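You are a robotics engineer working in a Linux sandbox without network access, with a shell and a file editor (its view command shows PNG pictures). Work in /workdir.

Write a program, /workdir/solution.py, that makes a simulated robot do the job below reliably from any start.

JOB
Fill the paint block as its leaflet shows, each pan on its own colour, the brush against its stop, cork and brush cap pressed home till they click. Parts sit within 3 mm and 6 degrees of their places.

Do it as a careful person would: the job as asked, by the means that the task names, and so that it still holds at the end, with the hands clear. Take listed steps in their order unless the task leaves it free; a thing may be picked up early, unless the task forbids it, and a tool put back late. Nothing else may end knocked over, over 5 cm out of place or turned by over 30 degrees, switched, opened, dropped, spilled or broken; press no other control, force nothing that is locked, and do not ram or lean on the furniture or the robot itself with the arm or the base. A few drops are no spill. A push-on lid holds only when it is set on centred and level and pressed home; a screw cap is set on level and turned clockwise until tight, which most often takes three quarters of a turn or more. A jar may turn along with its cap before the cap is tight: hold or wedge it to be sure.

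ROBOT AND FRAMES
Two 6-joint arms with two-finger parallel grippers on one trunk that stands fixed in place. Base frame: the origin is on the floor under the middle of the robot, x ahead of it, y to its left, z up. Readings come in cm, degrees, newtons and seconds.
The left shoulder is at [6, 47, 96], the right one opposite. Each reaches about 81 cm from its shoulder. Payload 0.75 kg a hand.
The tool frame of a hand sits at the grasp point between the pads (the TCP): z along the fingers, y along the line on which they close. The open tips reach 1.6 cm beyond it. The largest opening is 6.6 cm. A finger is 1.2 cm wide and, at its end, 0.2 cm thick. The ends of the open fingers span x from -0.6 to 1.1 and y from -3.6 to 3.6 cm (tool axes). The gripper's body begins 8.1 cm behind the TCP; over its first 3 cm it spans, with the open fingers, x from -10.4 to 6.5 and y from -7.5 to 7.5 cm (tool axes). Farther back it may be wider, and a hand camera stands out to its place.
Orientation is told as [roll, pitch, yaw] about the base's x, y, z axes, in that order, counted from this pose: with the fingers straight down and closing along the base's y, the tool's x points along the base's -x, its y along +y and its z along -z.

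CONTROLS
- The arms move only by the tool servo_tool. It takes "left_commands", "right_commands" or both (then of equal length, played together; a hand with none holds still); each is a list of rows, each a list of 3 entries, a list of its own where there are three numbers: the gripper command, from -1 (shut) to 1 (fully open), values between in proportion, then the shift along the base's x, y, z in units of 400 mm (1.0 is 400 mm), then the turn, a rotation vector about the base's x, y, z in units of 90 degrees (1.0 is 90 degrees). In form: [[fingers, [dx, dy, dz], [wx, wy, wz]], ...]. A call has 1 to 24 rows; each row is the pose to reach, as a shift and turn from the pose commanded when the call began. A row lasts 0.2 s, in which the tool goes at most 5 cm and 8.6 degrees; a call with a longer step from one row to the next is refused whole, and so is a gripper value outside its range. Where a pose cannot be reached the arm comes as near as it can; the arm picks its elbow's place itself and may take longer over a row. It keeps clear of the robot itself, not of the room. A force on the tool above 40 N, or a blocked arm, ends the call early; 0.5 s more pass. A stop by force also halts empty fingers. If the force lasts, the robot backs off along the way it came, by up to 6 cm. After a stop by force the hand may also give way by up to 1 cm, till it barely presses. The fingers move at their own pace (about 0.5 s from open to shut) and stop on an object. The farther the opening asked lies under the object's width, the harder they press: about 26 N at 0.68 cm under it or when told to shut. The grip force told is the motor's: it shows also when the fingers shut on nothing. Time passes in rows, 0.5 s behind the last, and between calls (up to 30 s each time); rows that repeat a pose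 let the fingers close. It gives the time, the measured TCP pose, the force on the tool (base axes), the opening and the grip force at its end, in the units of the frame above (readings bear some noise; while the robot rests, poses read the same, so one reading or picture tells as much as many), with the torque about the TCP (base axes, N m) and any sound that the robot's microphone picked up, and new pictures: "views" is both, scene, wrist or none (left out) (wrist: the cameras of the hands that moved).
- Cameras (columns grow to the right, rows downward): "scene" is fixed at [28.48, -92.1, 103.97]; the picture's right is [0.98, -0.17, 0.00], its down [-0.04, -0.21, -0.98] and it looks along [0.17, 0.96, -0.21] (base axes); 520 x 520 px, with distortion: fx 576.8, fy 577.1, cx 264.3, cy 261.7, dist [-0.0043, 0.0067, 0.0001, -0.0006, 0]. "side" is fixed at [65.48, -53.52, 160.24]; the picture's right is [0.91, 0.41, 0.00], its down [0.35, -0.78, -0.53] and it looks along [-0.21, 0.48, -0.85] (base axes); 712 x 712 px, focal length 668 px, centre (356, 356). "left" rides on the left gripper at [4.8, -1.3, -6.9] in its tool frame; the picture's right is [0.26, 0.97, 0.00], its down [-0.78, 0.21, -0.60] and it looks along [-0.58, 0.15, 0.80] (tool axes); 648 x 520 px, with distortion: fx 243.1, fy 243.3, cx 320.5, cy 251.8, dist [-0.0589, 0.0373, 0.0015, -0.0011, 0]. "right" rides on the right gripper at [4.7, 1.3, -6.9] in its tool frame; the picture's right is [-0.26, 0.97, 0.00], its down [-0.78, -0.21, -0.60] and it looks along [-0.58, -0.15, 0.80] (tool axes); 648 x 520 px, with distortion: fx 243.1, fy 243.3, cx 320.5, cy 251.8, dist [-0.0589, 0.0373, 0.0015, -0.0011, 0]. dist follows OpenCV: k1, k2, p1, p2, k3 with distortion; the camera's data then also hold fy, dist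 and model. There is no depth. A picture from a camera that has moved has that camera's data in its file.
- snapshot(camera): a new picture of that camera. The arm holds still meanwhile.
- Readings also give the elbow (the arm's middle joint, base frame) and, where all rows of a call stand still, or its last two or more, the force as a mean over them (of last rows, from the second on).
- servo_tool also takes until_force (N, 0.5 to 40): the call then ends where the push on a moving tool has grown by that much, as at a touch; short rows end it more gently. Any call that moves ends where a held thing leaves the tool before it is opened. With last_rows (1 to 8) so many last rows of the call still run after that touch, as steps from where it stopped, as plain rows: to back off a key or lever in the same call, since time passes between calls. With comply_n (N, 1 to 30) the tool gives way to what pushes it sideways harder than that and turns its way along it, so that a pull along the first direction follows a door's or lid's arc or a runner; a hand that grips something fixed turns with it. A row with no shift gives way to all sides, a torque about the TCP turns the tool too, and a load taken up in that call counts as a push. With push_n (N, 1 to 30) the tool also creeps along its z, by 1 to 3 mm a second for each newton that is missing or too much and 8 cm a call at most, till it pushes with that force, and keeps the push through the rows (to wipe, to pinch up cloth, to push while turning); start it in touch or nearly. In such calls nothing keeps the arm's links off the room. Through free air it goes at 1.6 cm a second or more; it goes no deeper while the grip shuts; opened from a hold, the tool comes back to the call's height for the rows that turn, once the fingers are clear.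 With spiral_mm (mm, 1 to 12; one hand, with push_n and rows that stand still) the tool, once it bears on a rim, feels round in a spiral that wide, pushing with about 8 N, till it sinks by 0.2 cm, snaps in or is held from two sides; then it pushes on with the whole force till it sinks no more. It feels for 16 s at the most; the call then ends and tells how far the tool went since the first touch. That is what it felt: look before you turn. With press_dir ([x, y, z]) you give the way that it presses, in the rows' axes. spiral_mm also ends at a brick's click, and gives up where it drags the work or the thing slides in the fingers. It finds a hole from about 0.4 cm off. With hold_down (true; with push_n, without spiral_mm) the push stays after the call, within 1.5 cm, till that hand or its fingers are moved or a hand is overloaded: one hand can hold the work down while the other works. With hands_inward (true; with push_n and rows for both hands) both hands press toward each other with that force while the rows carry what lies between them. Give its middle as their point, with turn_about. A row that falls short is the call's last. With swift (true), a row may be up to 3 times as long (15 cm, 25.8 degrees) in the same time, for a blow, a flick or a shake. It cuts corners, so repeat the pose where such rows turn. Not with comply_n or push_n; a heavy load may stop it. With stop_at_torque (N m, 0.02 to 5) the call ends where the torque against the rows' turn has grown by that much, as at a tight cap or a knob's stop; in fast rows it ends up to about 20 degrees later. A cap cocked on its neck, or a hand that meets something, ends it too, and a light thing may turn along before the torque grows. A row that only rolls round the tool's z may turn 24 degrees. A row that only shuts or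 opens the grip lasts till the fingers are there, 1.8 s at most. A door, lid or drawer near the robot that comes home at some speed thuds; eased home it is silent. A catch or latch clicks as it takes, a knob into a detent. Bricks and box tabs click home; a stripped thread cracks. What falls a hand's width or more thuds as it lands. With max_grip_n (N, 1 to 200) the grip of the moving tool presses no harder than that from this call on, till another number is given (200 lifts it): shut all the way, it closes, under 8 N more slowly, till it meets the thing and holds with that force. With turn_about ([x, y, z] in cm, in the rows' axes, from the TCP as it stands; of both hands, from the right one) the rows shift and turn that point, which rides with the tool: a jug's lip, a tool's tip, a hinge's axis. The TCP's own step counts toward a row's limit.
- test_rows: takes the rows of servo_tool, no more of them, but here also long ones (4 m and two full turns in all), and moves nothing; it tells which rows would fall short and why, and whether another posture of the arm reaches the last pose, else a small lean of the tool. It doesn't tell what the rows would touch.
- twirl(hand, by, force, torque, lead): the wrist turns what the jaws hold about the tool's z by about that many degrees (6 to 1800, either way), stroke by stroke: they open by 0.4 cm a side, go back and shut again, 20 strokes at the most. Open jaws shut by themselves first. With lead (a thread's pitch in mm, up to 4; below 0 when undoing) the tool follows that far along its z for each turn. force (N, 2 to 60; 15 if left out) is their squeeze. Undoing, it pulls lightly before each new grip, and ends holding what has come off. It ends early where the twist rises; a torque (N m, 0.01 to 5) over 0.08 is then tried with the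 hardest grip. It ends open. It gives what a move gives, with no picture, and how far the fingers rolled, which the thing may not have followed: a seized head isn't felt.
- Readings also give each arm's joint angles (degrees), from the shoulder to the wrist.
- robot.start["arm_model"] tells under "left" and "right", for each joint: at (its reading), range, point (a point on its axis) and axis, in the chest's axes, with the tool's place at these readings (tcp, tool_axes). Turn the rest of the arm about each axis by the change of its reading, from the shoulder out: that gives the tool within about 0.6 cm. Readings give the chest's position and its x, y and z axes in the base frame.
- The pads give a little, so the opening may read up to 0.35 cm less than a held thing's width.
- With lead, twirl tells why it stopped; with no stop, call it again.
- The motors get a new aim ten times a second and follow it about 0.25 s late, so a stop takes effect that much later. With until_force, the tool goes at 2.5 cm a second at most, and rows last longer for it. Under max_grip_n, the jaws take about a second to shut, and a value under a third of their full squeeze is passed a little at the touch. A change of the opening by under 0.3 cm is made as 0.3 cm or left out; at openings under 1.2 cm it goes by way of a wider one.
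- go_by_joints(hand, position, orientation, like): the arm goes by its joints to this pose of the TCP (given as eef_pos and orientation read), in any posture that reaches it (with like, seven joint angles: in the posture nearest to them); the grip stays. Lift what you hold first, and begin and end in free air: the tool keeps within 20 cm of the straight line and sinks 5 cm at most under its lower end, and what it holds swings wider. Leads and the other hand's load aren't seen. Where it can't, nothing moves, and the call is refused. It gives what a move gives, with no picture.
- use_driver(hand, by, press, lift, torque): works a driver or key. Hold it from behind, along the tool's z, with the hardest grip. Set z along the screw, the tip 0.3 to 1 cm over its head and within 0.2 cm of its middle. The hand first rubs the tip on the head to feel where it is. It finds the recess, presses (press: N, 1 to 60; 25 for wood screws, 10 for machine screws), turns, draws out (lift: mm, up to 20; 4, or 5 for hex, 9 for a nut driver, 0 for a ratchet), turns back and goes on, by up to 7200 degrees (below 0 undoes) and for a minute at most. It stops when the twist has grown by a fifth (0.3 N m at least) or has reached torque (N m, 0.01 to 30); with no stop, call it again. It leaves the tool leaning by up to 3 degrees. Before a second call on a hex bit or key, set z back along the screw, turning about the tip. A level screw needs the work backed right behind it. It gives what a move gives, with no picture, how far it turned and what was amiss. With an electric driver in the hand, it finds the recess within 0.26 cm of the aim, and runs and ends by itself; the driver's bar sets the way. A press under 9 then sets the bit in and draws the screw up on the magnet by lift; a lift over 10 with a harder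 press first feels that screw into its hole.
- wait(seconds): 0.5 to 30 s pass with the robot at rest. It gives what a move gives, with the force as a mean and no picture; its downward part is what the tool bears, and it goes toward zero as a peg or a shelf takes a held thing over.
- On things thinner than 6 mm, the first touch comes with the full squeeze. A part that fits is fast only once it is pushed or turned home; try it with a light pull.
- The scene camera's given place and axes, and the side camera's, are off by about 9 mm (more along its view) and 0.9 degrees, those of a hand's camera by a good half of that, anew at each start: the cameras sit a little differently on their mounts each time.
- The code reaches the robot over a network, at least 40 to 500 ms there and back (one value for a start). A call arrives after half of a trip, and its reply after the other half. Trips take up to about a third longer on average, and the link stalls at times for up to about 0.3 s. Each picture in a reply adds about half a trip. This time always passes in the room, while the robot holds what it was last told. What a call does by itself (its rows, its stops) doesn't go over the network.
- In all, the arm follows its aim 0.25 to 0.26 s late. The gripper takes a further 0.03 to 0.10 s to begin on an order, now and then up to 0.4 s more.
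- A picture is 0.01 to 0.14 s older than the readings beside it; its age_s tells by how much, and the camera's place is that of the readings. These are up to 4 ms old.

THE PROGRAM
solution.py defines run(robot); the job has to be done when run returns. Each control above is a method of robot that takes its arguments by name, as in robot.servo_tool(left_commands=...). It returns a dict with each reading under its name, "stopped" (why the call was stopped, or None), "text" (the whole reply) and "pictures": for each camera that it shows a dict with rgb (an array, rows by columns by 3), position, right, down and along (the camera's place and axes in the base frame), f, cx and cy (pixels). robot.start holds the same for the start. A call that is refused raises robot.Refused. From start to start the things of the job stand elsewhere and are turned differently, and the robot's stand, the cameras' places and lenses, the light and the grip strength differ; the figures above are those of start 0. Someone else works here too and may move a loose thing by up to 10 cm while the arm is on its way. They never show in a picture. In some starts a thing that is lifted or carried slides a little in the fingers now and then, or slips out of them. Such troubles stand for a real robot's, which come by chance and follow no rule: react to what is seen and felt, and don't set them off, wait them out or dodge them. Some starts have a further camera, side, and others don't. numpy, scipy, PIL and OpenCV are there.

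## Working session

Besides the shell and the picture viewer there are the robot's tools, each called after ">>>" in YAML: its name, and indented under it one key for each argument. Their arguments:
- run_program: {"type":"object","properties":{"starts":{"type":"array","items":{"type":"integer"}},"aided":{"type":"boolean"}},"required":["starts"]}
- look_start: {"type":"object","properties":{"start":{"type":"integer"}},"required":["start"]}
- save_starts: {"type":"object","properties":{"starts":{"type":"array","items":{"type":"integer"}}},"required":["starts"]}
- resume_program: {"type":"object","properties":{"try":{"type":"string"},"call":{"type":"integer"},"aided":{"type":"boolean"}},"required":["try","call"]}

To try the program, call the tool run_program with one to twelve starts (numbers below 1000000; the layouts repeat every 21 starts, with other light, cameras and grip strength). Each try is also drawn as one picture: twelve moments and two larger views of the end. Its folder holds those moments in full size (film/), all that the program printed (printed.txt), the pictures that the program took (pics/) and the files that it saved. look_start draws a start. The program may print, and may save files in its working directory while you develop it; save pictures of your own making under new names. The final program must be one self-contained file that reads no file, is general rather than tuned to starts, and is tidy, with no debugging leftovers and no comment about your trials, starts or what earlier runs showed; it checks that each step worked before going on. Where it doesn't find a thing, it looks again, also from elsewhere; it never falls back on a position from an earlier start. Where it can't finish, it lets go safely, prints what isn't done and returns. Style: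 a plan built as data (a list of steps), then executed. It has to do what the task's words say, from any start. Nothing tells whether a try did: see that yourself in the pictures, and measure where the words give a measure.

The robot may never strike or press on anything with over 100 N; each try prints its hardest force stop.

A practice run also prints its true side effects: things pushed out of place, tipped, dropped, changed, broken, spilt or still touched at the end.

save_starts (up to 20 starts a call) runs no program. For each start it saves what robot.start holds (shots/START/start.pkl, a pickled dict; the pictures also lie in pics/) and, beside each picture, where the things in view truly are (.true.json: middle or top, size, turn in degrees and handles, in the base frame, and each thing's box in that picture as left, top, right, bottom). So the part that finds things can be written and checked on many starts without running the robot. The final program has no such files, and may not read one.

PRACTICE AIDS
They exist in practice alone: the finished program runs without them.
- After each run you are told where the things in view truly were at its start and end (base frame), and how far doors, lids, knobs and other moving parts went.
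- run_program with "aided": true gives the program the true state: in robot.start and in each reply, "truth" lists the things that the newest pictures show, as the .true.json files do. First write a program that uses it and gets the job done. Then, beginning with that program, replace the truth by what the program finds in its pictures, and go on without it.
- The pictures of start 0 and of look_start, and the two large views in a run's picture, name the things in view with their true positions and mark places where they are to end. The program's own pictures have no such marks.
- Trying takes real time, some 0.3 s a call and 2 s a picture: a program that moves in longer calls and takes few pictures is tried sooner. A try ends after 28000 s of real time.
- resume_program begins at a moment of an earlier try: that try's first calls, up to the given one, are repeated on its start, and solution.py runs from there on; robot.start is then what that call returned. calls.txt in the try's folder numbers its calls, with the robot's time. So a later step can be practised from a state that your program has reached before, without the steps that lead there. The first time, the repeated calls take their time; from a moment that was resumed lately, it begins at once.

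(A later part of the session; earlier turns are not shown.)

```bash
cd /workdir && cat src/a_geometry.py src/b_kit.py src/c_vision.py
```

```text
import copy

import cv2
import numpy as np
from scipy.linalg import block_diag
from scipy.optimize import linear_sum_assignment
from scipy.spatial.transform import Rotation

inv = np.linalg.inv
norm = np.linalg.norm
AHEAD, LEFT, UP = np.eye(3)


# ---------------------------------------------------------------- geometry (cm, radians)

def unit(v):
    return np.asarray(v, float) / np.maximum(norm(v, axis=-1, keepdims=True), 1e-12)


def turn(vector):
    return cv2.Rodrigues(np.asarray(vector, float))[0]


def turn_vector(rotation):
    return Rotation.from_matrix(rotation[:3, :3]).as_rotvec()


def frame(rotation=np.eye(3), origin=(0, 0, 0)):
    pose = np.eye(4)
    pose[:3, :3] = rotation
    pose[:3, 3] = origin
    return pose


def flat(x, y, z, yaw=0.0):
    return frame(turn(UP * yaw), (x, y, z))


def shifted(poses, shift):
    return frame(origin=shift) @ poses


def carry(pose, points):
    return np.asarray(points, float) @ pose[:3, :3].T + pose[:3, 3]


def nudged(pose, step):
    """The pose after a shift and a turn about its origin, both in the parent's axes."""
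    return frame(turn(step[3:]) @ pose[:3, :3], pose[:3, 3] + step[:3])


def gap(pose, other):
    """The step that nudges `pose` onto `other`."""
    return np.r_[other[:3, 3] - pose[:3, 3], turn_vector(other[:3, :3] @ pose[:3, :3].T)]


def heading(vector):
    return np.arctan2(vector[1], vector[0])


def along(angle):
    return np.array([np.cos(angle), np.sin(angle), 0.0])


def wrap(angle):
    return (angle + np.pi) % (2 * np.pi) - np.pi


def angle_between(a, b):
    return np.arccos(np.clip(unit(a) @ unit(b), -1, 1))


def swing(a, b):
    """The smallest rotation that takes direction a to direction b."""
    return turn(unit(np.cross(a, b)) * angle_between(a, b))


def ring(count):
    angles = np.arange(count) * 2 * np.pi / count
    return np.c_[np.cos(angles), np.sin(angles), np.zeros(count)]


def box_corners(low, high):
    return np.array([[x, y, z] for x in (low[0], high[0]) for y in (low[1], high[1])
                     for z in (low[2], high[2])], float)


def upright(matrix):
    """The rotation nearest to a matrix."""
    u, _, v = np.linalg.svd(matrix)
    return u @ v


def tilt(pose):
    return angle_between(pose[:3, 2], UP)
# ---------------------------------------------------------------- the kit, as its leaflet shows it

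TABLE = 74.0
BLOCK_HALF = np.array([10.0, 8.2])
BLOCK_HEIGHT = 1.6
WELL_DEPTH = 0.7

# Colours as they look where the table's cloth looks like CLOTH.
CLOTH = np.array([160.0, 183.0, 200.0])
WOOD = np.array([250.0, 205.0, 140.0])
WHITE = np.array([280.0, 277.0, 270.0])
PAINT = {"red": (232, 83, 77), "orange": (280, 175, 105), "yellow": (280, 250, 105),
         "blue": (103, 135, 215), "purple": (146, 98, 185), "pink": (280, 197, 216),
         "black": (90, 87, 86), "brown": (159, 115, 88), "green": (114, 177, 103)}
COLOURS = dict(PAINT, cloth=CLOTH, dish=(240, 236, 226), pot=(65, 125, 116), cork=(238, 187, 112),
               brush=(146, 146, 90), ferrule=(225, 222, 220), bristles=(180, 110, 72), cap=(245, 210, 105))
DARKEST = {"cloth": 0.5, "dish": 0.6, "pot": 0.25, "brush": 0.6, "ferrule": 0.55, "bristles": 0.55, "cap": 0.4}
LENIENCE = {"ferrule": 0.5, "bristles": 0.7, "cap": 0.6}

# Round parts stand on a foot (radius, height); rods lie on their side (radius, length).
CAPPED = "capped brush"
SIZES = {**{name: (1.4, 1.6) for name in PAINT}, "dish": (2.4, 1.8), "pot": (2.0, 4.2), "cork": (2.0, 2.2),
         "brush": (0.65, 12.6), "cap": (0.65, 4.2), CAPPED: (0.65, 13.8)}
PARTS = [name for name in SIZES if name != CAPPED]
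BRUSHES, RODS = ("brush", CAPPED), ("brush", CAPPED, "cap")

# The height of a rod's axis over the table, and its doubt: the brush may lie on its rest or beside it.
LYING = {"brush": (1.1, 0.4), CAPPED: (0.65, 0.04), "cap": (0.65, 0.04)}

BRUSH_TIP, CAP_MOUTH = 6.3 * AHEAD, -2.1 * AHEAD

# Wells in the block's frame, whose origin is the middle of its top: x, y, radius.
WELLS = {name: (1.6 - 4.4 * (i % 3), 5.6 - 4.4 * (i // 3), 1.45) for i, name in enumerate(PAINT)}
WELLS.update(dish=(6.6, -1.6, 2.45), pot=(6.6, 5.0, 2.05))

# The brush's bed along the block's edge: its stop and its two pairs of pegs.
BED = -6.7
FITTINGS = [box_corners((-7.2, BED - 0.8, 0), (-6.6, BED + 0.8, 1.0))] + [
    box_corners((x - 0.3, BED - 1.1, 0), (x + 0.3, BED + 1.1, 0.62)) for x in (-4.8, 4.8)]

# Where each part belongs. The brush's x points to its tip, the cap's to its closed end.
HOMES = {name: flat(x, y, -WELL_DEPTH) for name, (x, y, _) in WELLS.items()}
HOMES.update({"cork": shifted(HOMES["pot"], UP * 3.24), "cap": flat(4.5, BED, 0.65),
              **{name: flat(-0.3, BED, 0.65) for name in BRUSHES}})
# ---------------------------------------------------------------- pictures and edge fitting

class View:
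    """A picture with its lens, its camera's pose and a mask of what is hidden in it."""

    def __init__(self, data):
        self.rgb = np.asarray(data["rgb"], np.float32)
        self.smooth = cv2.GaussianBlur(self.rgb, (0, 0), 0.7)
        self.focal = np.array([data["f"], data.get("fy", data["f"])])
        self.centre = np.array([data["cx"], data["cy"]])
        self.dist = np.array(data.get("dist", np.zeros(5)), float)
        self.pose = frame(upright(np.array([data["right"], data["down"], data["along"]]).T), data["position"])
        self.hidden = np.zeros(self.rgb.shape[:2], np.uint8)

    def tints(self):
        """The same view with light and shade taken out."""
        view = copy.copy(self)
        view.rgb, view.smooth = [600 * (image + 5) / (image + 5).sum(-1, keepdims=True)
                                 for image in (self.rgb, self.smooth)]
        return view

    def project(self, points):
        """Pixels of points given in the camera's frame."""
        xy = np.clip(points[..., :2] / np.maximum(points[..., 2:], 0.3), -2.5, 2.5)
        x, y = xy[..., 0], xy[..., 1]
        k1, k2, p1, p2, k3 = self.dist
        r2 = x * x + y * y
        radial = 1 + r2 * (k1 + r2 * (k2 + r2 * k3))
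        bent = np.stack([x * radial + 2 * p1 * x * y + p2 * (r2 + 2 * x * x),
                         y * radial + 2 * p2 * x * y + p1 * (r2 + 2 * y * y)], -1)
        return bent * self.focal + self.centre

    def pixels(self, world_points):
        return self.project(carry(inv(self.pose), world_points))

    def clear(self, pixels, mask=None):
        """Which pixels lie inside the picture and are not hidden."""
        height, width = self.hidden.shape
        u, v = np.rint(pixels[..., 0]).astype(int), np.rint(pixels[..., 1]).astype(int)
        inside = (u > 2) & (u < width - 3) & (v > 2) & (v < height - 3)
        hidden = self.hidden if mask is None else self.hidden | mask
        return inside & (hidden[np.clip(v, 0, height - 1), np.clip(u, 0, width - 1)] == 0)

    def cover(self, hulls, margin=3):
        """A mask of the convex bodies whose corners are given in the camera's frame."""
        mask = np.zeros_like(self.hidden)
        for points in hulls:
            if (points[:, 2] > 0.5).any():
                outline = cv2.convexHull(np.rint(self.project(points)).astype(np.int32))
                cv2.fillConvexPoly(mask, outline, 1)
        return cv2.dilate(mask, np.ones((2 * margin + 1,) * 2, np.uint8))

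    def from_above(self, low, high, height, step):
        """The plane at `height` as a map (rows along x, columns along y), and where it was seen."""
        x, y = np.meshgrid(np.arange(low[0], high[0], step), np.arange(low[1], high[1], step), indexing="ij")
        pixels = self.pixels(np.stack([x, y, np.full(x.shape, height)], -1))
        return sample(self.smooth, pixels), self.clear(pixels)


def sample(image, pixels):
    grid = pixels.astype(np.float32).reshape(len(pixels), -1, 2)
    values = cv2.remap(image, grid, None, cv2.INTER_LINEAR, borderMode=cv2.BORDER_REPLICATE)
    return values.reshape(pixels.shape[:-1] + image.shape[2:])


# An edge table has one row for each point on a body's outline: the point, the outline's direction,
# a direction across it, and the way the colour changes going across (zeros where any change will do).

def edges(points, tangents, across, change):
    return np.hstack([np.broadcast_to(part, np.shape(points))
                      for part in (points, tangents, across, unit(change))])


def circle_edges(centre, radius, change, count=32, across=None):
    out = ring(count)
    return edges(centre + radius * out, np.cross(UP, out), out if across is None else across, change)


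def line_edges(start, end, across, change, count):
    share = (np.arange(count)[:, None] + 0.5) / count
    start, end = np.asarray(start, float), np.asarray(end, float)
    return edges(start + (end - start) * share, unit(end - start), across, change)


def drawn(view, pose, table):
    """Where an edge table falls in the picture: pixels and normals."""
    points = carry(pose, table[:, :3])
    pixels = view.project(points)
    tangents = unit(view.project(points + 0.01 * table[:, 3:6] @ pose[:3, :3].T) - pixels)
    across = view.project(points + 0.01 * table[:, 6:9] @ pose[:3, :3].T) - pixels
    normals = np.c_[-tangents[:, 1], tangents[:, 0]]
    return pixels, normals * np.where((normals * across).sum(1) < 0, -1, 1)[:, None]


def strength(slopes, change):
    """How well colour slopes (..., point, rgb) agree with the expected changes."""
    return np.where(change.any(1), (slopes * change).sum(-1), norm(slopes, axis=-1))


def find_edges(view, pixels, normals, change, reach):
    """The offset along each normal of the best edge within reach, and whether there is one."""
    offsets = np.arange(-reach - 1, reach + 1.01, 0.5)
    profile = sample(view.smooth, pixels + normals * offsets[:, None, None])
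    slope = strength(profile[2:] - profile[:-2], change)
    middle = offsets[2:-2, None]
    peaks = (slope[1:-1] >= slope[:-2]) & (slope[1:-1] > slope[2:]) & (slope[1:-1] > 6)
    merit = peaks * np.minimum(slope[1:-1], 40) * np.exp(-(middle / reach) ** 2)
    best, each = merit.argmax(0), np.arange(len(pixels))
    before, peak, after = slope[best, each], slope[best + 1, each], slope[best + 2, each]
    between = 0.25 * (before - after) / np.minimum(before - 2 * peak + after, -1e-6)
    return middle[best, 0] + np.clip(between, -0.5, 0.5), peaks[best, each]


def best_of(view, poses, table, mask=None, blur=1.5):
    """The pose (camera's frame) among `poses` at which the picture shows the edges best."""
    image = cv2.GaussianBlur(view.rgb, (0, 0), blur)
    normals = drawn(view, poses[len(poses) // 2], table)[1]
    pixels = view.project(table[:, :3] @ poses[:, :3, :3].transpose(0, 2, 1) + poses[:, None, :3, 3])
    slopes = sample(image, pixels + blur * normals) - sample(image, pixels - blur * normals)
    merit = np.clip(strength(slopes, table[:, 9:]), -15, 45) - 5
    return poses[(merit * view.clear(pixels, mask)).sum(1).argmax()]


class Fit:
    """A body's pose in a camera's frame, fitted to the edges of a picture.

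    `outline` gives the edge table for an eye at a point of the body's frame. `spread` has a column
    for each way in which the body may lie off `expected`, as long as its usual amount.
    """

    def __init__(self, view, outline, expected, spread, reaches, start=None, mask=None):
        self.pose = expected if start is None else start
        self.covariance = spread @ spread.T
        self.sought, self.shown = 0, 0.0                # the outline's points in view, as a number and a share
        self.share = self.loose_share = 0.0             # the share of those with an edge right on them, or near
        amounts = np.linalg.lstsq(spread, gap(expected, self.pose), rcond=None)[0]
        for reach in reaches:
            table = outline(inv(self.pose)[:3, 3])
            pixels, normals = drawn(view, self.pose, table)
            shown = view.clear(pixels, mask)
            if shown.sum() < 10:
                self.share = self.loose_share = 0.0
                return
            self.sought, self.shown = shown.sum(), shown.mean()
            table, pixels, normals = table[shown], pixels[shown], normals[shown]
            offsets, found = find_edges(view, pixels, normals, table[:, 9:], reach)
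            marks = pixels + normals * offsets[:, None]

            def misses(a):
                pose = nudged(expected, spread @ a)
                return ((view.project(carry(pose, table[:, :3])) - marks) * normals).sum(1)

            for _ in range(3):
                miss = misses(amounts)
                slopes = np.array([(misses(amounts + 0.01 * e) - miss) / 0.01 for e in np.eye(len(amounts))])
                noise = 0.2 * reach
                weights = found / (noise ** 2 + miss ** 2) / 2
                normal = (slopes * weights) @ slopes.T + np.eye(len(amounts))
                amounts = amounts - np.linalg.solve(normal, (slopes * weights) @ miss + amounts)
            self.pose = nudged(expected, spread @ amounts)
            self.share, self.loose_share = [np.mean(found & (abs(misses(amounts)) < most)) for most in (0.8, 1.6)]
            self.covariance = spread @ inv(normal) @ spread.T


def spread_of(axes, shifts, turns):
    """Freedom to shift along and turn about the columns of `axes` (cm and degrees)."""
    spread = np.zeros((6, 6))
    spread[:3, :3] = axes * shifts
    spread[3:, 3:] = axes * np.radians(turns)
    return spread


def swept(pose, axes, reaches, steps):
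    """The pose shifted over a grid along the columns of `axes`."""
    lines = [np.arange(-np.ceil(r / s), np.ceil(r / s) + 1) * s for r, s in zip(reaches, steps)]
    shifts = np.stack(np.meshgrid(*lines), -1).reshape(-1, len(lines)) @ axes.T
    poses = np.tile(pose, (len(shifts), 1, 1))
    poses[:, :3, 3] += shifts
    return poses


# ---------------------------------------------------------------- outlines

BRIGHTER = np.ones(3)
ANY = np.zeros(3)


def finger_corners(opening):
    """For each finger: a point up its back, the two corners of its tip, a point up its far edge."""
    corners = np.array([[1.26, 1.12, -0.84], [0.76, 0.06, 1.66], [-0.24, 0.01, 1.56], [-1.62, 0.38, -2.44]])
    return [(corners + (0, opening / 2, 0)) * (1, side, 1) for side in (-1, 1)]


def finger_outline(opening):
    table = []
    for side, (back, near, far, edge) in zip((-1, 1), finger_corners(opening)):
        table += [line_edges(back, near + 0.08 * (back - near), (1, 0, 1), BRIGHTER, 20),
                  line_edges(near + 0.15 * (far - near), far + 0.15 * (near - far), (0, -side, 1), BRIGHTER, 10),
                  line_edges(far + 0.05 * (edge - far), edge, (-1, -side, 0), BRIGHTER, 20)]
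    return np.vstack(table)


def block_outline(eye, filled=()):
    """The block's top, with its empty wells and the low parts that sit in the others."""
    corners = np.array([[-1, -1, 0], [1, -1, 0], [1, 1, 0], [-1, 1, 0]]) * np.r_[BLOCK_HALF, 0]
    table = [line_edges(a, b, np.cross(b - a, UP), (-1, -0.3, 0.2), 40)
             for a, b in zip(corners, np.roll(corners, -1, 0))]
    for name, (x, y, radius) in WELLS.items():
        centre, foot = np.array([x, y, 0]), HOMES[name][:3, 3]
        if name in filled:
            if name != "pot":
                table.append(round_outline(name, eye - foot)[:40 if name in PAINT else 48:2] + np.r_[foot, [0] * 9])
            continue
        rim = circle_edges(centre, radius - 0.015, BRIGHTER, int(20 * radius))
        table.append(rim[((eye - rim[:, :3]) * rim[:, 6:9]).sum(1) < 0])
        if name in PAINT:
            spot = circle_edges(centre - 0.68 * UP, 0.97, 0.9 * WOOD - PAINT[name], 16)
            exits = spot[:, :3] + (eye - spot[:, :3]) * 0.68 / (eye[2] + 0.68)
            table.append(spot[norm(exits - centre, axis=1) < radius - 0.2])
    return np.vstack(table)


def facing(table, eye, least):
    """The rows of a ring of edges where the wall faces the eye (or, for `least` below 0, away from it)."""
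    lean = (unit(table[:, :3] * (1, 1, 0)) * unit(eye - table[:, :3])).sum(1)
    return table[lean > least] if least > 0 else table[lean < -least]


def round_outline(name, eye, sunk=False):
    """The edges of a round part, in a frame at the middle of its foot."""
    if name in PAINT:
        paint = WHITE - PAINT[name]
        table = [circle_edges(1.6 * UP, 1.265, paint, 40),
                 facing(circle_edges(1.6 * UP, 1.405, (-0.5, -0.5, -0.6), 32), eye, -0.05),
                 facing(circle_edges(1.42 * UP, 1.4, paint, 32, UP), eye, 0.25)]
        if not sunk:
            table.append(facing(circle_edges(0.75 * UP, 1.4, -paint, 48, UP), eye, 0.25))
    elif name == "dish":
        table = [circle_edges(1.8 * UP, 2.09, BRIGHTER, 48), circle_edges(1.8 * UP, 2.4, -BRIGHTER, 48)]
    elif name == "pot":
        table = [circle_edges(4.2 * UP, 1.7, BRIGHTER, 64),
                 facing(circle_edges(4.2 * UP, 2.0, ANY, 24), eye, -0.05)]
    else:
        table = [facing(circle_edges(2.2 * UP, 1.99, ANY, 64), eye, -0.02),
                 facing(circle_edges(2.2 * UP, 1.99, -BRIGHTER, 32), eye, 0.2),
                 facing(circle_edges(1.1 * UP, 1.99, ANY, 48, UP), eye, 0.2)]
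    return np.vstack(table)


def flank_edges(profile, eye, change, density=3):
    """The two sides of a body turned about x from a profile of (x, radius) points."""
    towards, table = unit(eye * (0, 1, 1)), []
    for (x0, r0), (x1, r1) in zip(profile[:-1], profile[1:]):
        slope = (r1 - r0) / (x1 - x0)
        cosine = (r0 + slope * (eye[0] - x0)) / norm(eye[1:])
        for side in (-1, 1) if abs(cosine) < 1 else ():
            out = cosine * towards + side * np.sqrt(1 - cosine ** 2) * np.cross(AHEAD, towards)
            table.append(line_edges(x0 * AHEAD + r0 * out, x1 * AHEAD + r1 * out, out - slope * AHEAD,
                                    change, int(np.ceil(density * np.hypot(x1 - x0, r1 - r0)))))
    return np.vstack(table + [np.zeros((0, 12))])


def hoop_edges(x, radius, eye, change, count, side=1):
    """The half of a hoop about x that is turned to the eye (side 1) or away from it (side -1)."""
    towards, angles = side * unit(eye * (0, 1, 1)), np.linspace(-1, 1, count)[:, None]
    out = np.cos(angles) * towards + np.sin(angles) * np.cross(AHEAD, towards)
    return edges(x * AHEAD + radius * out, np.cross(AHEAD, out), AHEAD, change)


def dome_edges(x, radius, eye, change, end):
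    """The outline of a half ball at x that closes the end (1 or -1) of a rod."""
    sight = unit(eye - x * AHEAD)
    side, angles = unit(np.cross(AHEAD, sight)), np.linspace(-1.2, 1.2, 10)[:, None]
    out = np.cos(angles) * end * np.cross(sight, side) + np.sin(angles) * side
    return edges(x * AHEAD + radius * out, np.cross(sight, out), out, change)


def bristle_outline(eye, density=10):
    return flank_edges([(4.25, 0.37), (4.9, 0.38), (5.5, 0.29), (6.15, 0.1)], eye, (0, 0.7, 1), density)


def brush_outline(eye, capped):
    """The brush, in a frame at its middle with x toward its tip."""
    table = [flank_edges([(-5.65, 0.64), (2.8, 0.64)], eye, ANY), dome_edges(-5.65, 0.64, eye, ANY, -1)]
    if capped:
        table += [flank_edges([(2.9, 0.65), (6.6, 0.65)], eye, ANY), hoop_edges(2.7, 0.65, eye, (1, 0.6, 0), 10)]
    else:
        table += [bristle_outline(eye, 3), hoop_edges(2.8, 0.5 if eye[0] > 2.8 else 0.65, eye, (0.5, 0.5, 1), 8),
                  hoop_edges(4.2, 0.39 if eye[0] > 4.2 else 0.48, eye, (-0.3, -1, -1), 8)]
    return np.vstack(table)


def cap_outline(eye):
    """The cap, in a frame at its middle with x toward its closed end."""
    table = [flank_edges([(-2.05, 0.65), (1.9, 0.65)], eye, (-0.5, -0.3, 1))] * 2
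    for end, radius in ((-1, 0.65), (1, 0.55)):
        table.append(hoop_edges(2.1 * end, radius, eye, end * np.array([-0.5, -0.3, 1]), 10,
                                -1 if end * eye[0] > 2.1 else 1))
    return np.vstack(table)


def part_outline(name, eye):
    if name in BRUSHES:
        return brush_outline(eye, name == CAPPED)
    return cap_outline(eye) if name == "cap" else round_outline(name, eye)
```

```bash
cd /workdir && cat src/d_arm.py src/e_sight.py
```

```text
# ---------------------------------------------------------------- the arms

JOINTS = [0, 1, 3, 4, 5, 6]
FINGERS_DOWN = np.diag([-1.0, 1.0, -1.0])
PLAY = np.radians([0.15, 0.85, 0.5, 0.3, 0.4, 0.3])     # half of each joint's friction band
SAG = np.radians([0.0, -0.15, -1.2, 0.0, 0.0, 0.0])     # where the middle of that band usually lies
STIFFNESS = 100 * np.array([43, 265, 227, 10.4, 37.1, 10.4])    # of each joint, N cm per radian
SPAN = 60.6                                             # from the shoulder to the wrist, stretched out
WRIST, TIP = np.array([0.0, 0.0, -20.0]), np.array([0.25, 0.0, 1.6])    # in the tool's frame
OPEN = 6.6


class Trouble(Exception):
    """A step did not come out as meant."""


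def tool_at(tip, bearing, pitch):
    """The tool with its fingertips at a point, leaning by `pitch` so that they point along `bearing`."""
    rotation = turn(UP * bearing) @ turn(-LEFT * pitch) @ FINGERS_DOWN
    return frame(rotation, tip - rotation @ TIP)


class Chain:
    """An arm's kinematics as its motors read them."""

    def __init__(self, start, side):
        model = start["arm_model"][side]
        chest = frame(np.array(start["chest axes"]).T, start["chest position"])
        self.home = np.radians(model["at"])[JOINTS]
        self.range = np.radians(model["range"])[JOINTS]
        self.points = carry(chest, model["point"])[JOINTS]
        self.axes = unit(np.array(model["axis"])[JOINTS] @ chest[:3, :3].T)
        self.tool = chest @ frame(upright(np.array(model["tool_axes"]).T), model["tcp"])
        self.shoulder = self.points[1]

    def links(self, joints):
        links = [np.eye(4)]
        for axis, point, angle in zip(self.axes, self.points, joints - self.home):
            rotation = turn(axis * angle)
            links.append(links[-1] @ frame(rotation, point - rotation @ point))
        return np.array(links)

    def pose(self, joints):
        return self.links(joints)[-1] @ self.tool

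    def motion(self, joints):
        """The tool's pose, and the step that it makes for each joint's turn."""
        links = self.links(joints)
        tool = links[-1] @ self.tool
        axes = np.einsum("nij,nj->ni", links[:-1, :3, :3], self.axes)
        points = np.einsum("nij,nj->ni", links[:-1, :3, :3], self.points) + links[:-1, :3, 3]
        return tool, np.hstack([np.cross(axes, tool[:3, 3] - points), axes]).T

    def solve(self, pose, joints):
        """The joint angles near `joints` that give this pose, or None."""
        for _ in range(40):
            tool, jacobian = self.motion(joints)
            step = np.linalg.lstsq(jacobian, gap(tool, pose), rcond=None)[0]
            joints = joints + step * min(1.0, 0.3 / max(abs(step).max(), 1e-9))
            if abs(step).max() < 1e-4:
                return joints
        return None

    def posture(self, pose):
        """The elbow-up joint angles for a pose, or None."""
        bearing = heading(carry(pose, WRIST) - self.shoulder)
        roll = wrap(bearing + np.pi / 2 - heading(pose[:3, 1]))
        joints = self.solve(pose, np.array([bearing, 0.8, 1.0, 0.0, 1.1, roll]))
        return None if joints is None else wrap(joints)

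    def allows(self, joints):
        margin = np.radians([5, 0.5, 5, 5, 5, 5])
        return (joints is not None and joints[4] > 0.2
                and ((self.range[:, 0] + margin < joints) & (joints < self.range[:, 1] - margin)).all())


class Arm:
    """One arm. Its poses are true ones: readings corrected by what its camera has shown."""

    def __init__(self, robot, side):
        self.robot, self.side = robot, side
        self.chain = Chain(robot.start, side)
        self.errors = np.zeros(18)                      # of the joints, at the tool, at the shoulder
        self.joints = self.aim = self.chain.home
        self.sag = SAG
        self.width = OPEN
        self.reply = robot.start
        self.mount = self.drawn_mount = inv(self.chain.tool) @ View(robot.start["pictures"][side]).pose
        self.cloth = CLOTH                              # as its camera last showed it
        self.part, self.held = None, None               # what it holds, and that part's pose in the tool's frame
        self.parked = self.clicked = False

    def reading(self, name):
        return self.reply[f"{self.side}_{name}"]

    def footing(self, errors):
        shoulder = frame(origin=self.chain.shoulder)
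        return nudged(shoulder, errors[12:]) @ inv(shoulder)

    def pose_at(self, joints, errors=None):
        errors = self.errors if errors is None else errors
        return self.footing(errors) @ self.chain.pose(joints + errors[:6]) @ nudged(np.eye(4), errors[6:12])

    @property
    def pose(self):
        return self.pose_at(self.joints)

    def bearing(self, point):
        return heading(point - self.chain.shoulder)

    def spare(self, poses):
        """How much farther the wrist could go with ease; under the shoulder's height, its joint ends sooner."""
        wrist = inv(nudged(np.eye(4), self.errors[6:12])) @ np.r_[WRIST, 1]
        line = (poses @ wrist)[..., :3] - self.chain.shoulder - self.errors[12:15]
        return SPAN * np.cos(np.maximum(0.23, 0.2 - np.arcsin(unit(line)[..., 2]))) - norm(line, axis=-1)

    def lean_for(self, points):
        """About how many degrees the tool has to lean outward to reach the table at these points."""
        leans, shoulder = np.arange(0, 61, 5), self.chain.shoulder
        tools = np.array([tool_at((shoulder[0] + 66, shoulder[1], TABLE + 1.5), 0, lean) for lean in np.radians(leans)])
        return np.interp(norm(points[..., :2] - shoulder[:2], axis=-1), 66 + self.spare(tools), leans, right=90)

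    def within_reach(self, pose):
        """The pose, drawn toward the shoulder as far as need be."""
        return shifted(pose, along(self.bearing(carry(pose, WRIST))) * min(0.0, self.spare(pose) + 0.5))

    def joints_for(self, pose, near=None):
        """Readings at which the tool truly has this pose, or None."""
        if self.spare(pose) < -1.3:
            return None
        bare = inv(self.footing(self.errors)) @ pose @ inv(nudged(np.eye(4), self.errors[6:12]))
        joints = self.chain.posture(bare) if near is None else self.chain.solve(bare, near + self.errors[:6])
        return joints - self.errors[:6] if self.chain.allows(joints) else None

    def through(self, poses, joints=None):
        """Joint angles that lead through the poses, one after the other."""
        path = [self.joints if joints is None else joints]
        for pose in poses:
            path.append(self.joints_for(pose, path[-1]))
            if path[-1] is None:
                raise Trouble(f"the {self.side} arm can't reach there")
        return path[1:]

    def line(self, goal, step, joints=None):
        """Joint angles along a straight line to the goal."""
        start = self.pose if joints is None else self.pose_at(joints)
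        whole = gap(start, goal)
        count = int(np.ceil(max(norm(whole[:3]) / step, norm(whole[3:]) / (0.04 * step), 1)))
        return self.through([nudged(start, whole * k / count) for k in range(1, count + 1)], joints)

    def aims_for(self, path):
        """Aims that lead each joint by its friction, so that the arm itself keeps to the path."""
        aims, joints, lead = [self.aim], self.joints, self.aim - self.joints
        for goal in path:
            moves = abs(goal - joints) > np.radians(0.05)
            lead = np.where(moves, self.sag + PLAY * np.sign(goal - joints), lead)
            joints = np.where(moves, goal, joints)
            last, step = aims[-1], joints + lead - aims[-1]
            way = gap(self.chain.pose(last), self.chain.pose(last + step))
            count = int(np.ceil(max(norm(way[:3]) / 4.6, norm(way[3:]) / 0.135, 1e-3)))
            aims += [last + step * k / count for k in range(1, count + 1)]
        return aims[1:]

    def commands(self, aims):
        origin = self.chain.pose(self.aim)
        steps = [gap(origin, self.chain.pose(aim)) for aim in aims]
        return {f"{self.side}_commands": [[float(self.width / OPEN * 2 - 1), (step[:3] / 40).tolist(),
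                                           (step[3:] / (np.pi / 2)).tolist()] for step in steps]}

    def follow(self, path, rest=1, look=False, free=True):
        """Runs along joint angles, through `free` air or not, and takes a picture at the end if asked to."""
        before, aims = ([self.joints] + path)[max(len(path) - 3, 0)], self.aims_for(path)
        aims += aims[-1:] * rest
        self.parked = False
        while aims:
            batch, aims = aims[:24], aims[24:]
            reply = self.robot.servo_tool(**self.commands(batch), views="wrist" if look and not aims else "none")
            self.note(reply, batch[-1])
            if reply["stopped"]:
                raise Trouble(f"the {self.side} arm stopped: {reply['stopped']}")
        if free:
            self.learn(path[-1] - before)

    def note(self, reply, aim):
        self.reply = reply
        self.clicked |= any(sound in reply["text"] for sound in ("snap", "click"))
        rotation = Rotation.from_euler("xyz", self.reading("orientation"), degrees=True).as_matrix()
        rough = np.radians(self.reading("joint angles"))[JOINTS]
        fine = self.chain.solve(frame(rotation @ FINGERS_DOWN, self.reading("eef_pos")), rough)
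        self.joints = rough if fine is None else fine
        if reply["stopped"] or "out of reach" in reply["text"]:
            aim = self.aim_to_press(-np.array(self.reading("contact_force")) * (not reply["stopped"]), self.joints)
        self.aim = aim

    def learn(self, meant):
        """Follows the middle of each joint's friction band, which shifts with posture and load."""
        lead = self.aim - self.joints
        trust = np.clip(abs(meant) / np.radians(1.5), 0.0, 0.5)
        self.sag = self.sag + trust * (lead - PLAY * np.sign(meant) - self.sag)
        self.sag = self.sag + 0.7 * (np.clip(self.sag, lead - PLAY, lead + PLAY) - self.sag)

    def move(self, goal, step, **options):
        self.follow(self.line(goal, step), **options)

    def reach(self, goal, step, tolerance, tries):
        """Moves to a pose, and tries again while the fingertips end too far beside it."""
        for _ in range(tries):
            self.move(goal, step)
            if norm((carry(self.pose, TIP) - carry(goal, TIP))[:2]) < tolerance:
                return

    def descend(self, goal, pause):
        """Comes down on a pose, with a pause at a height over it to set the aim right."""
        self.reach(shifted(goal, UP * pause), 0.6, 0.3, 2)
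        self.move(goal, 0.35)

    def lift(self, height, **options):
        pose = self.pose
        first = self.line(self.within_reach(shifted(pose, UP * min(height, 1.0))), 0.5)
        self.follow(first + self.line(self.within_reach(shifted(pose, UP * height)), 1.5, first[-1]), **options)

    def grip(self, width, **options):
        """Sets the fingers and tells the opening that they come to."""
        self.width = min(width, OPEN)
        self.follow([self.joints], rest=3, free=False, **options)
        return self.reading("grip_width")

    def aim_to_press(self, force, joints):
        """The aim that lies past these joint angles by as much as a force at the fingertips bends the arm."""
        tool, jacobian = self.chain.motion(joints)
        return joints + self.sag + np.r_[force, np.cross(tool[:3, :3] @ TIP, force)] @ jacobian / STIFFNESS


def press(forces, anchors=()):
    """Lets each arm press with about its force (N, base axes), from its anchor (joint angles) or from where it is."""
    goals = {arm: arm.aim_to_press(force, dict(anchors).get(arm, arm.joints)) for arm, force in forces.items()}
    commands = {}
    for arm, goal in goals.items():
        commands.update(arm.commands([arm.aim + (goal - arm.aim) * min(1, k / 6) for k in range(1, 9)]))
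    reply = next(iter(forces)).robot.servo_tool(**commands, views="none")
    for arm, goal in goals.items():
        arm.note(reply, goal)
# ---------------------------------------------------------------- seeing with the hands' cameras

# How far an arm's errors usually go; the waist makes up for part of the forearm's roll.
ERROR_SPREAD = np.diag(np.r_[np.radians([0.45, 0.4, 0.4, 3.5, 1.6, 1.8]), [0.12] * 3, np.radians([0.3, 0.3, 0.5]),
                             [0.4, 0.4, 0.2], np.radians([0.4, 0.4, 0.1])])
ERROR_SPREAD[0, 3] = -0.3 * ERROR_SPREAD[3, 3]
UNLIKELY = 150                                          # a squared miss, in usual amounts


def find_mount(arm, view):
    """Fits the place of the hand's camera to the fingers' outline."""
    expected, table = inv(arm.drawn_mount), finger_outline(arm.reading("grip_width"))
    start = best_of(view, swept(expected, np.eye(3), [1.5, 1.5, 2.2], [0.12, 0.12, 0.25]), table)
    fit = Fit(view, lambda eye: table, expected, spread_of(np.eye(3), [0.5, 0.5, 0.7], [0.3] * 3),
              [5, 3, 2, 2], start)
    return inv(fit.pose), fit.share


def settle(view):
    """Sets a hand's picture at its true pose, as far as that is known by now."""
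    view.tool = view.arm.pose_at(view.joints)
    view.pose = view.tool @ view.arm.mount


def hand_view(arm):
    """The picture that came with the arm's last reply, set at its true pose, with the fingers masked."""
    view = View(arm.reply["pictures"][arm.side])
    joints = arm.chain.solve(view.pose @ inv(arm.drawn_mount), arm.joints)
    view.arm, view.joints = arm, arm.joints if joints is None else joints
    settle(view)
    for corners in finger_corners(arm.reading("grip_width")):
        back, near, far, edge = view.project(carry(inv(arm.mount), corners))
        polygon = np.array([near + unit(back - near) * 900, near, far, far + unit(edge - far) * 900])
        cv2.fillPoly(view.hidden, [np.rint(polygon).astype(np.int32)], 1)
    view.hidden = cv2.dilate(view.hidden, np.ones((7, 7), np.uint8))
    return view


class Survey:
    """A Kalman filter over both arms' errors and the block's place (x, y, yaw)."""

    def __init__(self, arms, place):
        self.arms, self.place = arms, np.array(place, float)
        self.covariance = block_diag(*[ERROR_SPREAD @ ERROR_SPREAD.T] * len(arms), np.diag([3, 3, 0.2]) ** 2)

    @property
    def block(self):
        return block_at(self.place)

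    def loosen(self, cm):
        """The block may have been shifted by about this much."""
        self.covariance[-3:, -3:] += np.diag([cm, cm, cm / 8]) ** 2

    def update(self, view, fit, shift=0.0):
        """Takes in a fit of the block, unless it is too far from what was expected; tells which."""
        self.loosen(shift)
        arm = view.arm
        first = 18 * self.arms.index(arm)
        used = np.r_[first:first + 18, -3:0]
        prior = np.concatenate([a.errors for a in self.arms] + [self.place])
        noise = fit.covariance + np.diag([0.01] * 3 + [0.001] * 3) ** 2

        def miss(state):
            camera = arm.pose_at(view.joints, state[first:first + 18]) @ arm.mount
            return gap(fit.pose, inv(camera) @ block_at(state[-3:]))

        state = prior
        for _ in range(3):
            now, slopes = miss(state), np.zeros((6, len(state)))
            slopes[:, used] = np.array([(miss(state + 1e-4 * e) - now) / 1e-4 for e in np.eye(len(state))[used]]).T
            surprise = -now - slopes @ (prior - state)
            weight = inv(slopes @ self.covariance @ slopes.T + noise)
            gain = self.covariance @ slopes.T @ weight
            state = prior + gain @ surprise
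        self.chi = surprise @ weight @ surprise
        if surprise @ weight @ surprise > UNLIKELY:
            return False
        self.covariance = self.covariance - gain @ slopes @ self.covariance
        for each, errors in zip(self.arms, state[:-3].reshape(-1, 18)):
            each.errors = errors
        self.place = state[-3:]
        settle(view)
        return True


def block_at(place):
    return flat(place[0], place[1], TABLE + BLOCK_HEIGHT, place[2])
```

```bash
cd /workdir && cat src/f_finding.py src/g_bench.py
```

```text
# ---------------------------------------------------------------- finding things on the table

BENCH_LOW, BENCH_HIGH = np.array([34.0, -62.0]), np.array([84.0, 48.0])


def spot_block(view):
    """The middle and the yaw (to a half turn) of the best block-sized patch of bare wood in a picture."""
    step = 0.5
    picture, seen = view.from_above(BENCH_LOW, BENCH_HIGH, TABLE + BLOCK_HEIGHT, step)
    warmth = (picture[..., 0] - picture[..., 2]) / (picture[..., 0] + picture[..., 2] + 1)
    wooden = (np.clip((warmth - 0.12) / 0.06, -1, 1) * seen).astype(np.float32)
    cells = np.stack(np.meshgrid(*[np.arange(-32, 33) * step] * 2, indexing="ij"), -1)
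    best = []
    for yaw in np.radians(np.arange(0, 180, 6)):
        beyond = (abs(cells @ turn(UP * yaw)[:2, :2]) - BLOCK_HALF).max(-1)
        merit = cv2.filter2D(wooden, -1, 1.0 * (beyond < 0) - 0.7 * ((beyond > 0) & (beyond < 2.5)),
                             borderType=cv2.BORDER_CONSTANT)
        cell = np.unravel_index(merit.argmax(), merit.shape)
        best.append((merit[cell], *(BENCH_LOW + step * np.array(cell)), yaw))
    return np.array(max(best)[1:])


def fit_block(view, block, filled=(), mask=None, slack=1.0):
    """The block's outline fitted to a picture, looked for within `slack` cm of where it is thought to be."""
    def outline(eye):
        return block_outline(eye, filled)

    expected = inv(view.pose) @ block
    table, rough = outline(inv(expected)[:3, 3]), slack > 1.5
    poses = np.vstack([swept(expected @ flat(0, 0, 0, yaw), expected[:3, :2], [slack] * 2, [slack / 7] * 2)
                       for yaw in np.radians([-8, -4, 0, 4, 8] if rough else [0])])
    start = best_of(view, poses, table, mask, 2.5 if rough else 1.5)
    return Fit(view, outline, start, spread_of(np.eye(3), [2] * 3, [5] * 3),
               [12, 10, 8, 6, 4, 3, 2, 2] if rough else [5, 4, 3, 2, 2], mask=mask)


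def search_block(views, filled=()):
    """The picture and the fit that show the block best, or None."""
    found = []
    for view in views:
        place = spot_block(view)
        for quarter in range(4):
            fit = fit_block(view, block_at(place + (0, 0, quarter * np.pi / 2)), filled, slack=2.0)
            if fit.loose_share > 0.85 and fit.sought > 180 and tilt(view.pose @ fit.pose) < 0.25:
                found.append((fit.sought * fit.share ** 4, view, fit))
    return max(found, key=lambda entry: entry[0])[1:] if found else None


def place_of(pose):
    return np.array([pose[0, 3], pose[1, 3], heading(pose[:3, 0])])


def cloth_colour(view, usual):
    """The cloth's colour in a picture, which tells its exposure and cast; `usual` if too little shows."""
    picture, seen = view.from_above(BENCH_LOW, BENCH_HIGH, TABLE, 0.5)
    colours = picture[seen] + 1
    hues = np.log(colours[:, :2] / colours[:, 2:]) - np.log(CLOTH[:2] / CLOTH[2])
    like = (abs(hues) < (0.19, 0.1)).all(1) & (colours[:, 2] > 80)
    for _ in range(3):
        if like.sum() < 100:
            return usual
        like = norm(hues - np.median(hues[like], axis=0), axis=1) < 0.05
    return np.median(colours[like], axis=0)


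def colour_gap(seen, name, cloth):
    """How far colours lie from one of the kit's, in usual amounts, allowing for light and shade."""
    shades = np.geomspace(DARKEST.get(name, 0.8), 1.15, 8)[:, None]
    expected = np.log(np.minimum(shades * COLOURS[name] * cloth / CLOTH, 255) + 20).astype(np.float32)
    seen = np.log(np.asarray(seen, np.float32) + 20)
    squares = (seen ** 2).sum(-1)[..., None] - 2 * seen @ expected.T + (expected ** 2).sum(1)
    return np.sqrt(np.maximum(squares.min(-1), 0)) / 0.12


def read_colours(view):
    """Gives a picture its cloth's colour and a mask of the bare cloth."""
    view.cloth = view.arm.cloth = cloth_colour(view, view.arm.cloth)
    view.bare = (colour_gap(view.smooth, "cloth", view.cloth) < 0.75).astype(np.uint8)


def spot_part(view, name, height, count=3):
    """Poses on the table at which a patch has the part's colour and shape, the best first."""
    step, (radius, length) = 0.25, SIZES[name]
    low = np.maximum(BENCH_LOW, view.pose[:2, 3] - 30)
    high = np.minimum(BENCH_HIGH, view.pose[:2, 3] + 34)
    picture, seen = view.from_above(low, high, height + (0 if name in RODS else length), step)
    like = (np.exp(-colour_gap(picture, next(iter(patches(name))), view.cloth) ** 2 / 2) * seen).astype(np.float32)
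    cells = np.stack(np.meshgrid(*[np.arange(-26, 27) * step] * 2, indexing="ij"), -1)
    yaws = np.radians(np.arange(0, 180, 10)) if name in RODS else [0.0]
    merits = []
    for yaw in yaws:
        if name in RODS:
            beyond = (abs(cells @ turn(UP * yaw)[:2, :2]) - (min(length / 2, 4.5), radius)).max(-1)
        else:
            beyond = norm(cells, axis=-1) - radius + 0.15
        inside, around = beyond < 0, (beyond > 0.5) & (beyond < 1.3)
        merits.append(cv2.filter2D(like, -1, inside / inside.sum() - around / around.sum(),
                                   borderType=cv2.BORDER_CONSTANT))
    merits, poses = np.array(merits), []
    for _ in range(count):
        k, i, j = np.unravel_index(merits.argmax(), merits.shape)
        if merits[k, i, j] > 0.15:
            pose = flat(low[0] + step * i, low[1] + step * j, height, yaws[k])
            poses += [pose @ flat(0, 0, 0, end) @ flat(1.8, 0, 0) for end in (0, np.pi)] if name in BRUSHES else [pose]
        merits[:, max(i - 12, 0):i + 13, max(j - 12, 0):j + 13] = 0
    return poses


def fit_part(view, name, pose, shifts, turns, sweep, axes=None, outline=None):
    """A part fitted near `pose`. It may shift and turn along and about `axes` (its own if left out)."""
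    outline = outline or (lambda eye: part_outline(name, eye))
    view = view.tints() if name == "cap" else view
    expected = inv(view.pose) @ pose
    axes = expected[:3, :3] if axes is None else view.pose[:3, :3].T @ axes
    yaws = np.radians([-6, -3, 0, 3, 6]) if name in RODS and turns[2] > 3 else [0]
    steps = np.maximum(np.array(sweep) / 9, 0.1)
    poses = np.vstack([swept(expected @ flat(0, 0, 0, yaw), axes, sweep, steps) for yaw in yaws])
    start = best_of(view, poses, outline(inv(expected)[:3, 3]))
    fit = Fit(view, outline, expected, spread_of(axes, shifts, turns), [4, 3, 2, 2], start)
    fit.world = view.pose @ fit.pose
    return fit


def strip(start, end):
    """Points along a rod."""
    return np.array([[x, y, 0] for x in np.linspace(start, end, 8) for y in (-0.15, 0, 0.15)])


def patches(name):
    """Points of a part that show one colour, by the colour's name."""
    radius, height = SIZES[name]
    if name == "brush":
        return {"brush": strip(-5.3, 2.3), "ferrule": strip(3.2, 3.8), "bristles": strip(4.6, 5.3)}
    if name == CAPPED:
        return {"brush": strip(-5.3, 2.3), "cap": strip(3.2, 6.4)}
    if name == "cap":
        return {"cap": strip(-1.5, 1.5)}
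    radii = [radius - 0.15] * 2 if name == "dish" else [0.35 * radius, 0.65 * radius]
    return {name: np.vstack([ring(12) * r for r in radii]) + height * UP}


def colour_at(view, points):
    pixels = view.pixels(points)
    shown = view.clear(pixels)
    return np.median(sample(view.rgb, pixels)[shown], axis=0) if shown.mean() > 0.3 else None


def colour_merit(view, name, pose):
    """How well the picture shows the part's colours at this pose, from 0 to 1."""
    gaps = []
    for patch, points in patches(name).items():
        colour = colour_at(view, carry(pose, points))
        gaps.append(2.0 if colour is None else colour_gap(colour, patch, view.cloth) * LENIENCE.get(patch, 1.0))
    return float(np.exp(-np.sum(np.square(gaps)) / 5))


def body_points(name, margin=0.0):
    """Points that span a part, in its own frame."""
    radius, length = SIZES[name]
    if name in RODS:
        hoop = (radius + margin) * ring(8)[:, [2, 0, 1]]
        return np.vstack([hoop + x * AHEAD for x in np.linspace(-length / 2 - margin, length / 2 + margin, int(length))])
    return np.vstack([(radius + margin) * ring(12) + z * UP for z in (0, length + margin)])


def bare_around(view, name, pose):
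    """The share of bare cloth in a band round a part's image."""
    inner, outer = [view.cover([carry(inv(view.pose) @ pose, body_points(name, margin))], 0) for margin in (0.3, 0.9)]
    band = (outer > inner) & (view.hidden == 0)
    return view.bare[band].mean() if band.any() else 0.0


def fit_lying(view, name, pose, sweep):
    """A part fitted as it stands or lies, with a merit from 0 to 1."""
    height, doubt = LYING.get(name, (0.0, 0.15))
    pose = flat(*pose[:2, 3], TABLE + height, heading(pose[:3, 0]))
    fit = fit_part(view, name, pose, [1, 1, doubt], [0.01, 1, 6] if name in RODS else [1, 1, 0.01], [sweep, sweep, 0])
    fit.merit = fit.share * min(1.0, fit.shown / 0.85) * colour_merit(view, name, fit.world)
    if fit.merit > 0.1:
        fit.merit *= min(1.0, 0.2 + bare_around(view, name, fit.world) / (0.3 if name == "brush" else 0.85))
    return fit


def fit_seated(view, name, pose):
    """A part fitted as it sits on the block, perhaps aslant, with a merit from 0 to 1."""
    if name in RODS:
        fits = [fit_part(view, name, pose, [0.6, 0.4, 0.3], [0.01, 3, 4], [1.2 * k, 0.8 * k, 0]) for k in (0.25, 1)]
    else:
        fits = [fit_part(view, name, pose, [0.3] * 3, [10, 10, 0.01], [0.8 * k] * 3,
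                         outline=lambda eye: round_outline(name, eye, sunk=True)) for k in (0.25, 1)]
    fit = max(fits, key=lambda fit: fit.share)
    fit.merit = fit.share * colour_merit(view, name, fit.world)
    return fit


def is_home(miss):
    return norm(miss[:2, 3]) < 0.3 and abs(miss[2, 3]) < 0.25 and tilt(miss) < np.radians(4)


def shows_mouth(view, pose):
    """Whether the end of the cap at its -x, which faces the camera, is dark inside."""
    face = colour_at(view, carry(pose, 0.25 * ring(8)[:, [2, 0, 1]] + CAP_MOUTH))
    side = colour_at(view, carry(pose, strip(-1.5, 1.5)))
    if face is None or side is None:
        raise Trouble("the cap's end is hidden")
    return face.sum() < 0.17 * side.sum()


def shows(view, name, pose):
    """Whether a picture should show a part at this pose, whole and near enough."""
    points = carry(pose, np.vstack(list(patches(name).values())))
    return view.clear(view.pixels(points)).all() and norm(pose[:3, 3] - view.pose[:3, 3]) < 40


def find_parts(views, names, vacant):
    """Poses of the named parts that these pictures show, at places which `vacant` allows."""
    sites, poses, merits = [], {}, {}
    for name in names:
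        height, sweep = TABLE + LYING.get(name, [0.0])[0], {"pot": 2.0, "dish": 1.2, "brush": 1.2}.get(name, 0.7)
        fits = [fit_lying(view, name, pose, sweep) for view in views
                for pose in spot_part(view, name, height) if vacant(name, pose[:3, 3])]
        for fit in sorted(fits, key=lambda fit: -fit.merit)[:10]:
            site = next((k for k, point in enumerate(sites) if norm(point - fit.world[:2, 3]) < 2), len(sites))
            if fit.merit < 0.25 or (name, site) in poses or not vacant(name, fit.world[:3, 3]):
                continue
            sites[site:site + 1] = [fit.world[:2, 3]]
            others = [fit_lying(view, name, fit.world, 1.0).merit for view in views if shows(view, name, fit.world)]
            best = sorted(others + [fit.merit], reverse=True)[:4]
            poses[name, site], merits[name, site] = fit.world, np.sum(best) / (len(best) + 0.5)
    table = np.array([[merits.get((name, site), 0.0) for site in range(len(sites) + 1)] for name in names])
    return {names[i]: poses[names[i], site] for i, site in zip(*linear_sum_assignment(-table)) if table[i, site] > 0.25}
# ---------------------------------------------------------------- a map of the table

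CELL = 0.25
MAP_LOW, MAP_HIGH = np.array([20.0, -70.0]), np.array([92.0, 56.0])
MAP = np.stack(np.meshgrid(*map(np.arange, MAP_LOW, MAP_HIGH, [CELL] * 2), [TABLE], indexing="ij"), -1)[:, :, 0]
CLUTTER = 2.5                                           # the height taken for whatever is not known
LEAFLET_SLOPE = 2.3


def cells(points):
    index = np.clip(np.rint((points[..., :2] - MAP_LOW) / CELL), 0, np.array(MAP.shape[:2]) - 1).astype(np.int32)
    return index[..., 0], index[..., 1]


def disc(radius):
    return cv2.getStructuringElement(cv2.MORPH_ELLIPSE, (2 * round(radius / CELL) + 1,) * 2)


def grown(layer, radius):
    return cv2.dilate(layer.astype(np.float32), disc(radius))


def room_in(free):
    """How far each cell is from the nearest one that is not free."""
    return cv2.distanceTransform(free.astype(np.uint8), cv2.DIST_L2, 5) * CELL


def relief_of(bodies):
    """The heights over the table of convex bodies, each given by points that span it."""
    heights = np.zeros(MAP.shape[:2], np.float32)
    for points in sorted(bodies, key=lambda points: points[:, 2].max()):
        outline = cv2.convexHull(np.stack(cells(points)[::-1], -1))
        cv2.fillConvexPoly(heights, outline, float(points[:, 2].max() - TABLE))
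    return heights


def headroom(relief, tools, points):
    """How far the lowest of a hand's points stays above a relief, for each of the tool's poses."""
    world = points @ np.swapaxes(tools[..., :3, :3], -1, -2) + tools[..., None, :3, 3]
    return (world[..., 2] - TABLE - relief[cells(world)]).min(-1)


def paper_white(colours, cloth):
    ratios = np.log((colours + 1) / np.minimum(COLOURS["dish"] * cloth / CLOTH, 255))
    return (np.ptp(ratios, axis=-1) < 0.12) & (ratios.mean(-1) > -0.45)


class Bench:
    """Where the table's cloth is free of everything but the kit, and how high the other things stand."""

    def __init__(self, views, kit):
        seen, bare, white = np.zeros((3,) + MAP.shape[:2])
        for view in views:
            pixels = view.pixels(MAP)
            shown = view.clear(pixels) & (norm(MAP - view.pose[:3, 3], axis=-1) < 48)
            seen += shown
            bare += shown * sample(view.bare.astype(np.float32), pixels)
            white += shown * paper_white(sample(view.smooth, pixels), view.cloth)
        kit = relief_of(kit)
        paper = (white > 0.4 * seen) & (grown(kit, 0.5) == 0)
        _, labels, stats, _ = cv2.connectedComponentsWithStats(
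            cv2.morphologyEx(paper.astype(np.uint8), cv2.MORPH_OPEN, disc(0.5)))
        paper = (stats[:, cv2.CC_STAT_WIDTH] * CELL > 12)[labels] & (labels > 0) & (MAP[..., 0] > 50)
        self.leaflet = np.maximum.accumulate(paper).cumsum(0).astype(np.float32) * CELL * LEAFLET_SLOPE
        cloth = (bare > 0.3 * seen) | (grown(kit, 1.5) > 0) | (grown(kit, 3.0) > CLUTTER)
        self.cloth = (cv2.morphologyEx(cloth.astype(np.uint8), cv2.MORPH_CLOSE, disc(0.75)) > 0) & (self.leaflet == 0)
        self.front = np.percentile(MAP[..., 0][bare > 0.5 * seen + 0.5], 1)
        self.cloth &= MAP[..., 0] > self.front
        self.clutter = ~self.cloth & (MAP[..., 0] > self.front + 1.5)


def hand_points(opening, margin=0.0):
    """Points on the fingers, the gripper's body and its cameras, in the tool's frame."""
    points = []
    for rise in (0, 0.4, 0.8, 1.3, 2, 3, 4.5, 6.5):
        xs = np.linspace(-0.24 - 0.35 * rise - margin, 0.76 + 0.2 * rise + margin, 4)
        ys = opening / 2 + np.array([0, 0.25 + 0.42 * rise + margin])
        points += [(x, side * y, TIP[2] - rise) for x in xs for y in ys for side in (-1, 1)]
    points += [(x, y, -7.8 + margin) for x in (-3.5, 0, 3.5) for y in np.linspace(-7.5, 7.5, 7)]
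    points += [(x, y, z + margin) for y in (-2.5, 0, 2.5)
               for x, z in ((-10.7 - margin, -11), (-10.7 - margin, -7.8), (-7, -7.8), (5.3, -6.2), (6.5, -7.8))]
    return np.array(points)


def crowding(tools, relief, opening):
    """A cost for each of the tool's poses that grows as the hand comes near other things; endless if they touch."""
    return sum(np.where(headroom(relief, tools, hand_points(opening, margin)) < -0.3, cost, 0.0)
               for margin, cost in ((0.2, np.inf), (0.55, 12.0), (1.0, 4.0)))


def cheapest(arm, tools, costs, relief, opening, reserve=0.0):
    """Of these poses of the tool, the cheapest that the arm reaches with its hand clear: its cost and index."""
    costs = np.where(arm.spare(tools) > reserve, costs + crowding(tools, relief, opening), np.inf)
    reached = (k for k in np.argsort(costs) if costs[k] < np.inf and arm.joints_for(tools[k]) is not None)
    best = next(reached, None)
    return (np.inf, None) if best is None else (costs[best], best)
```

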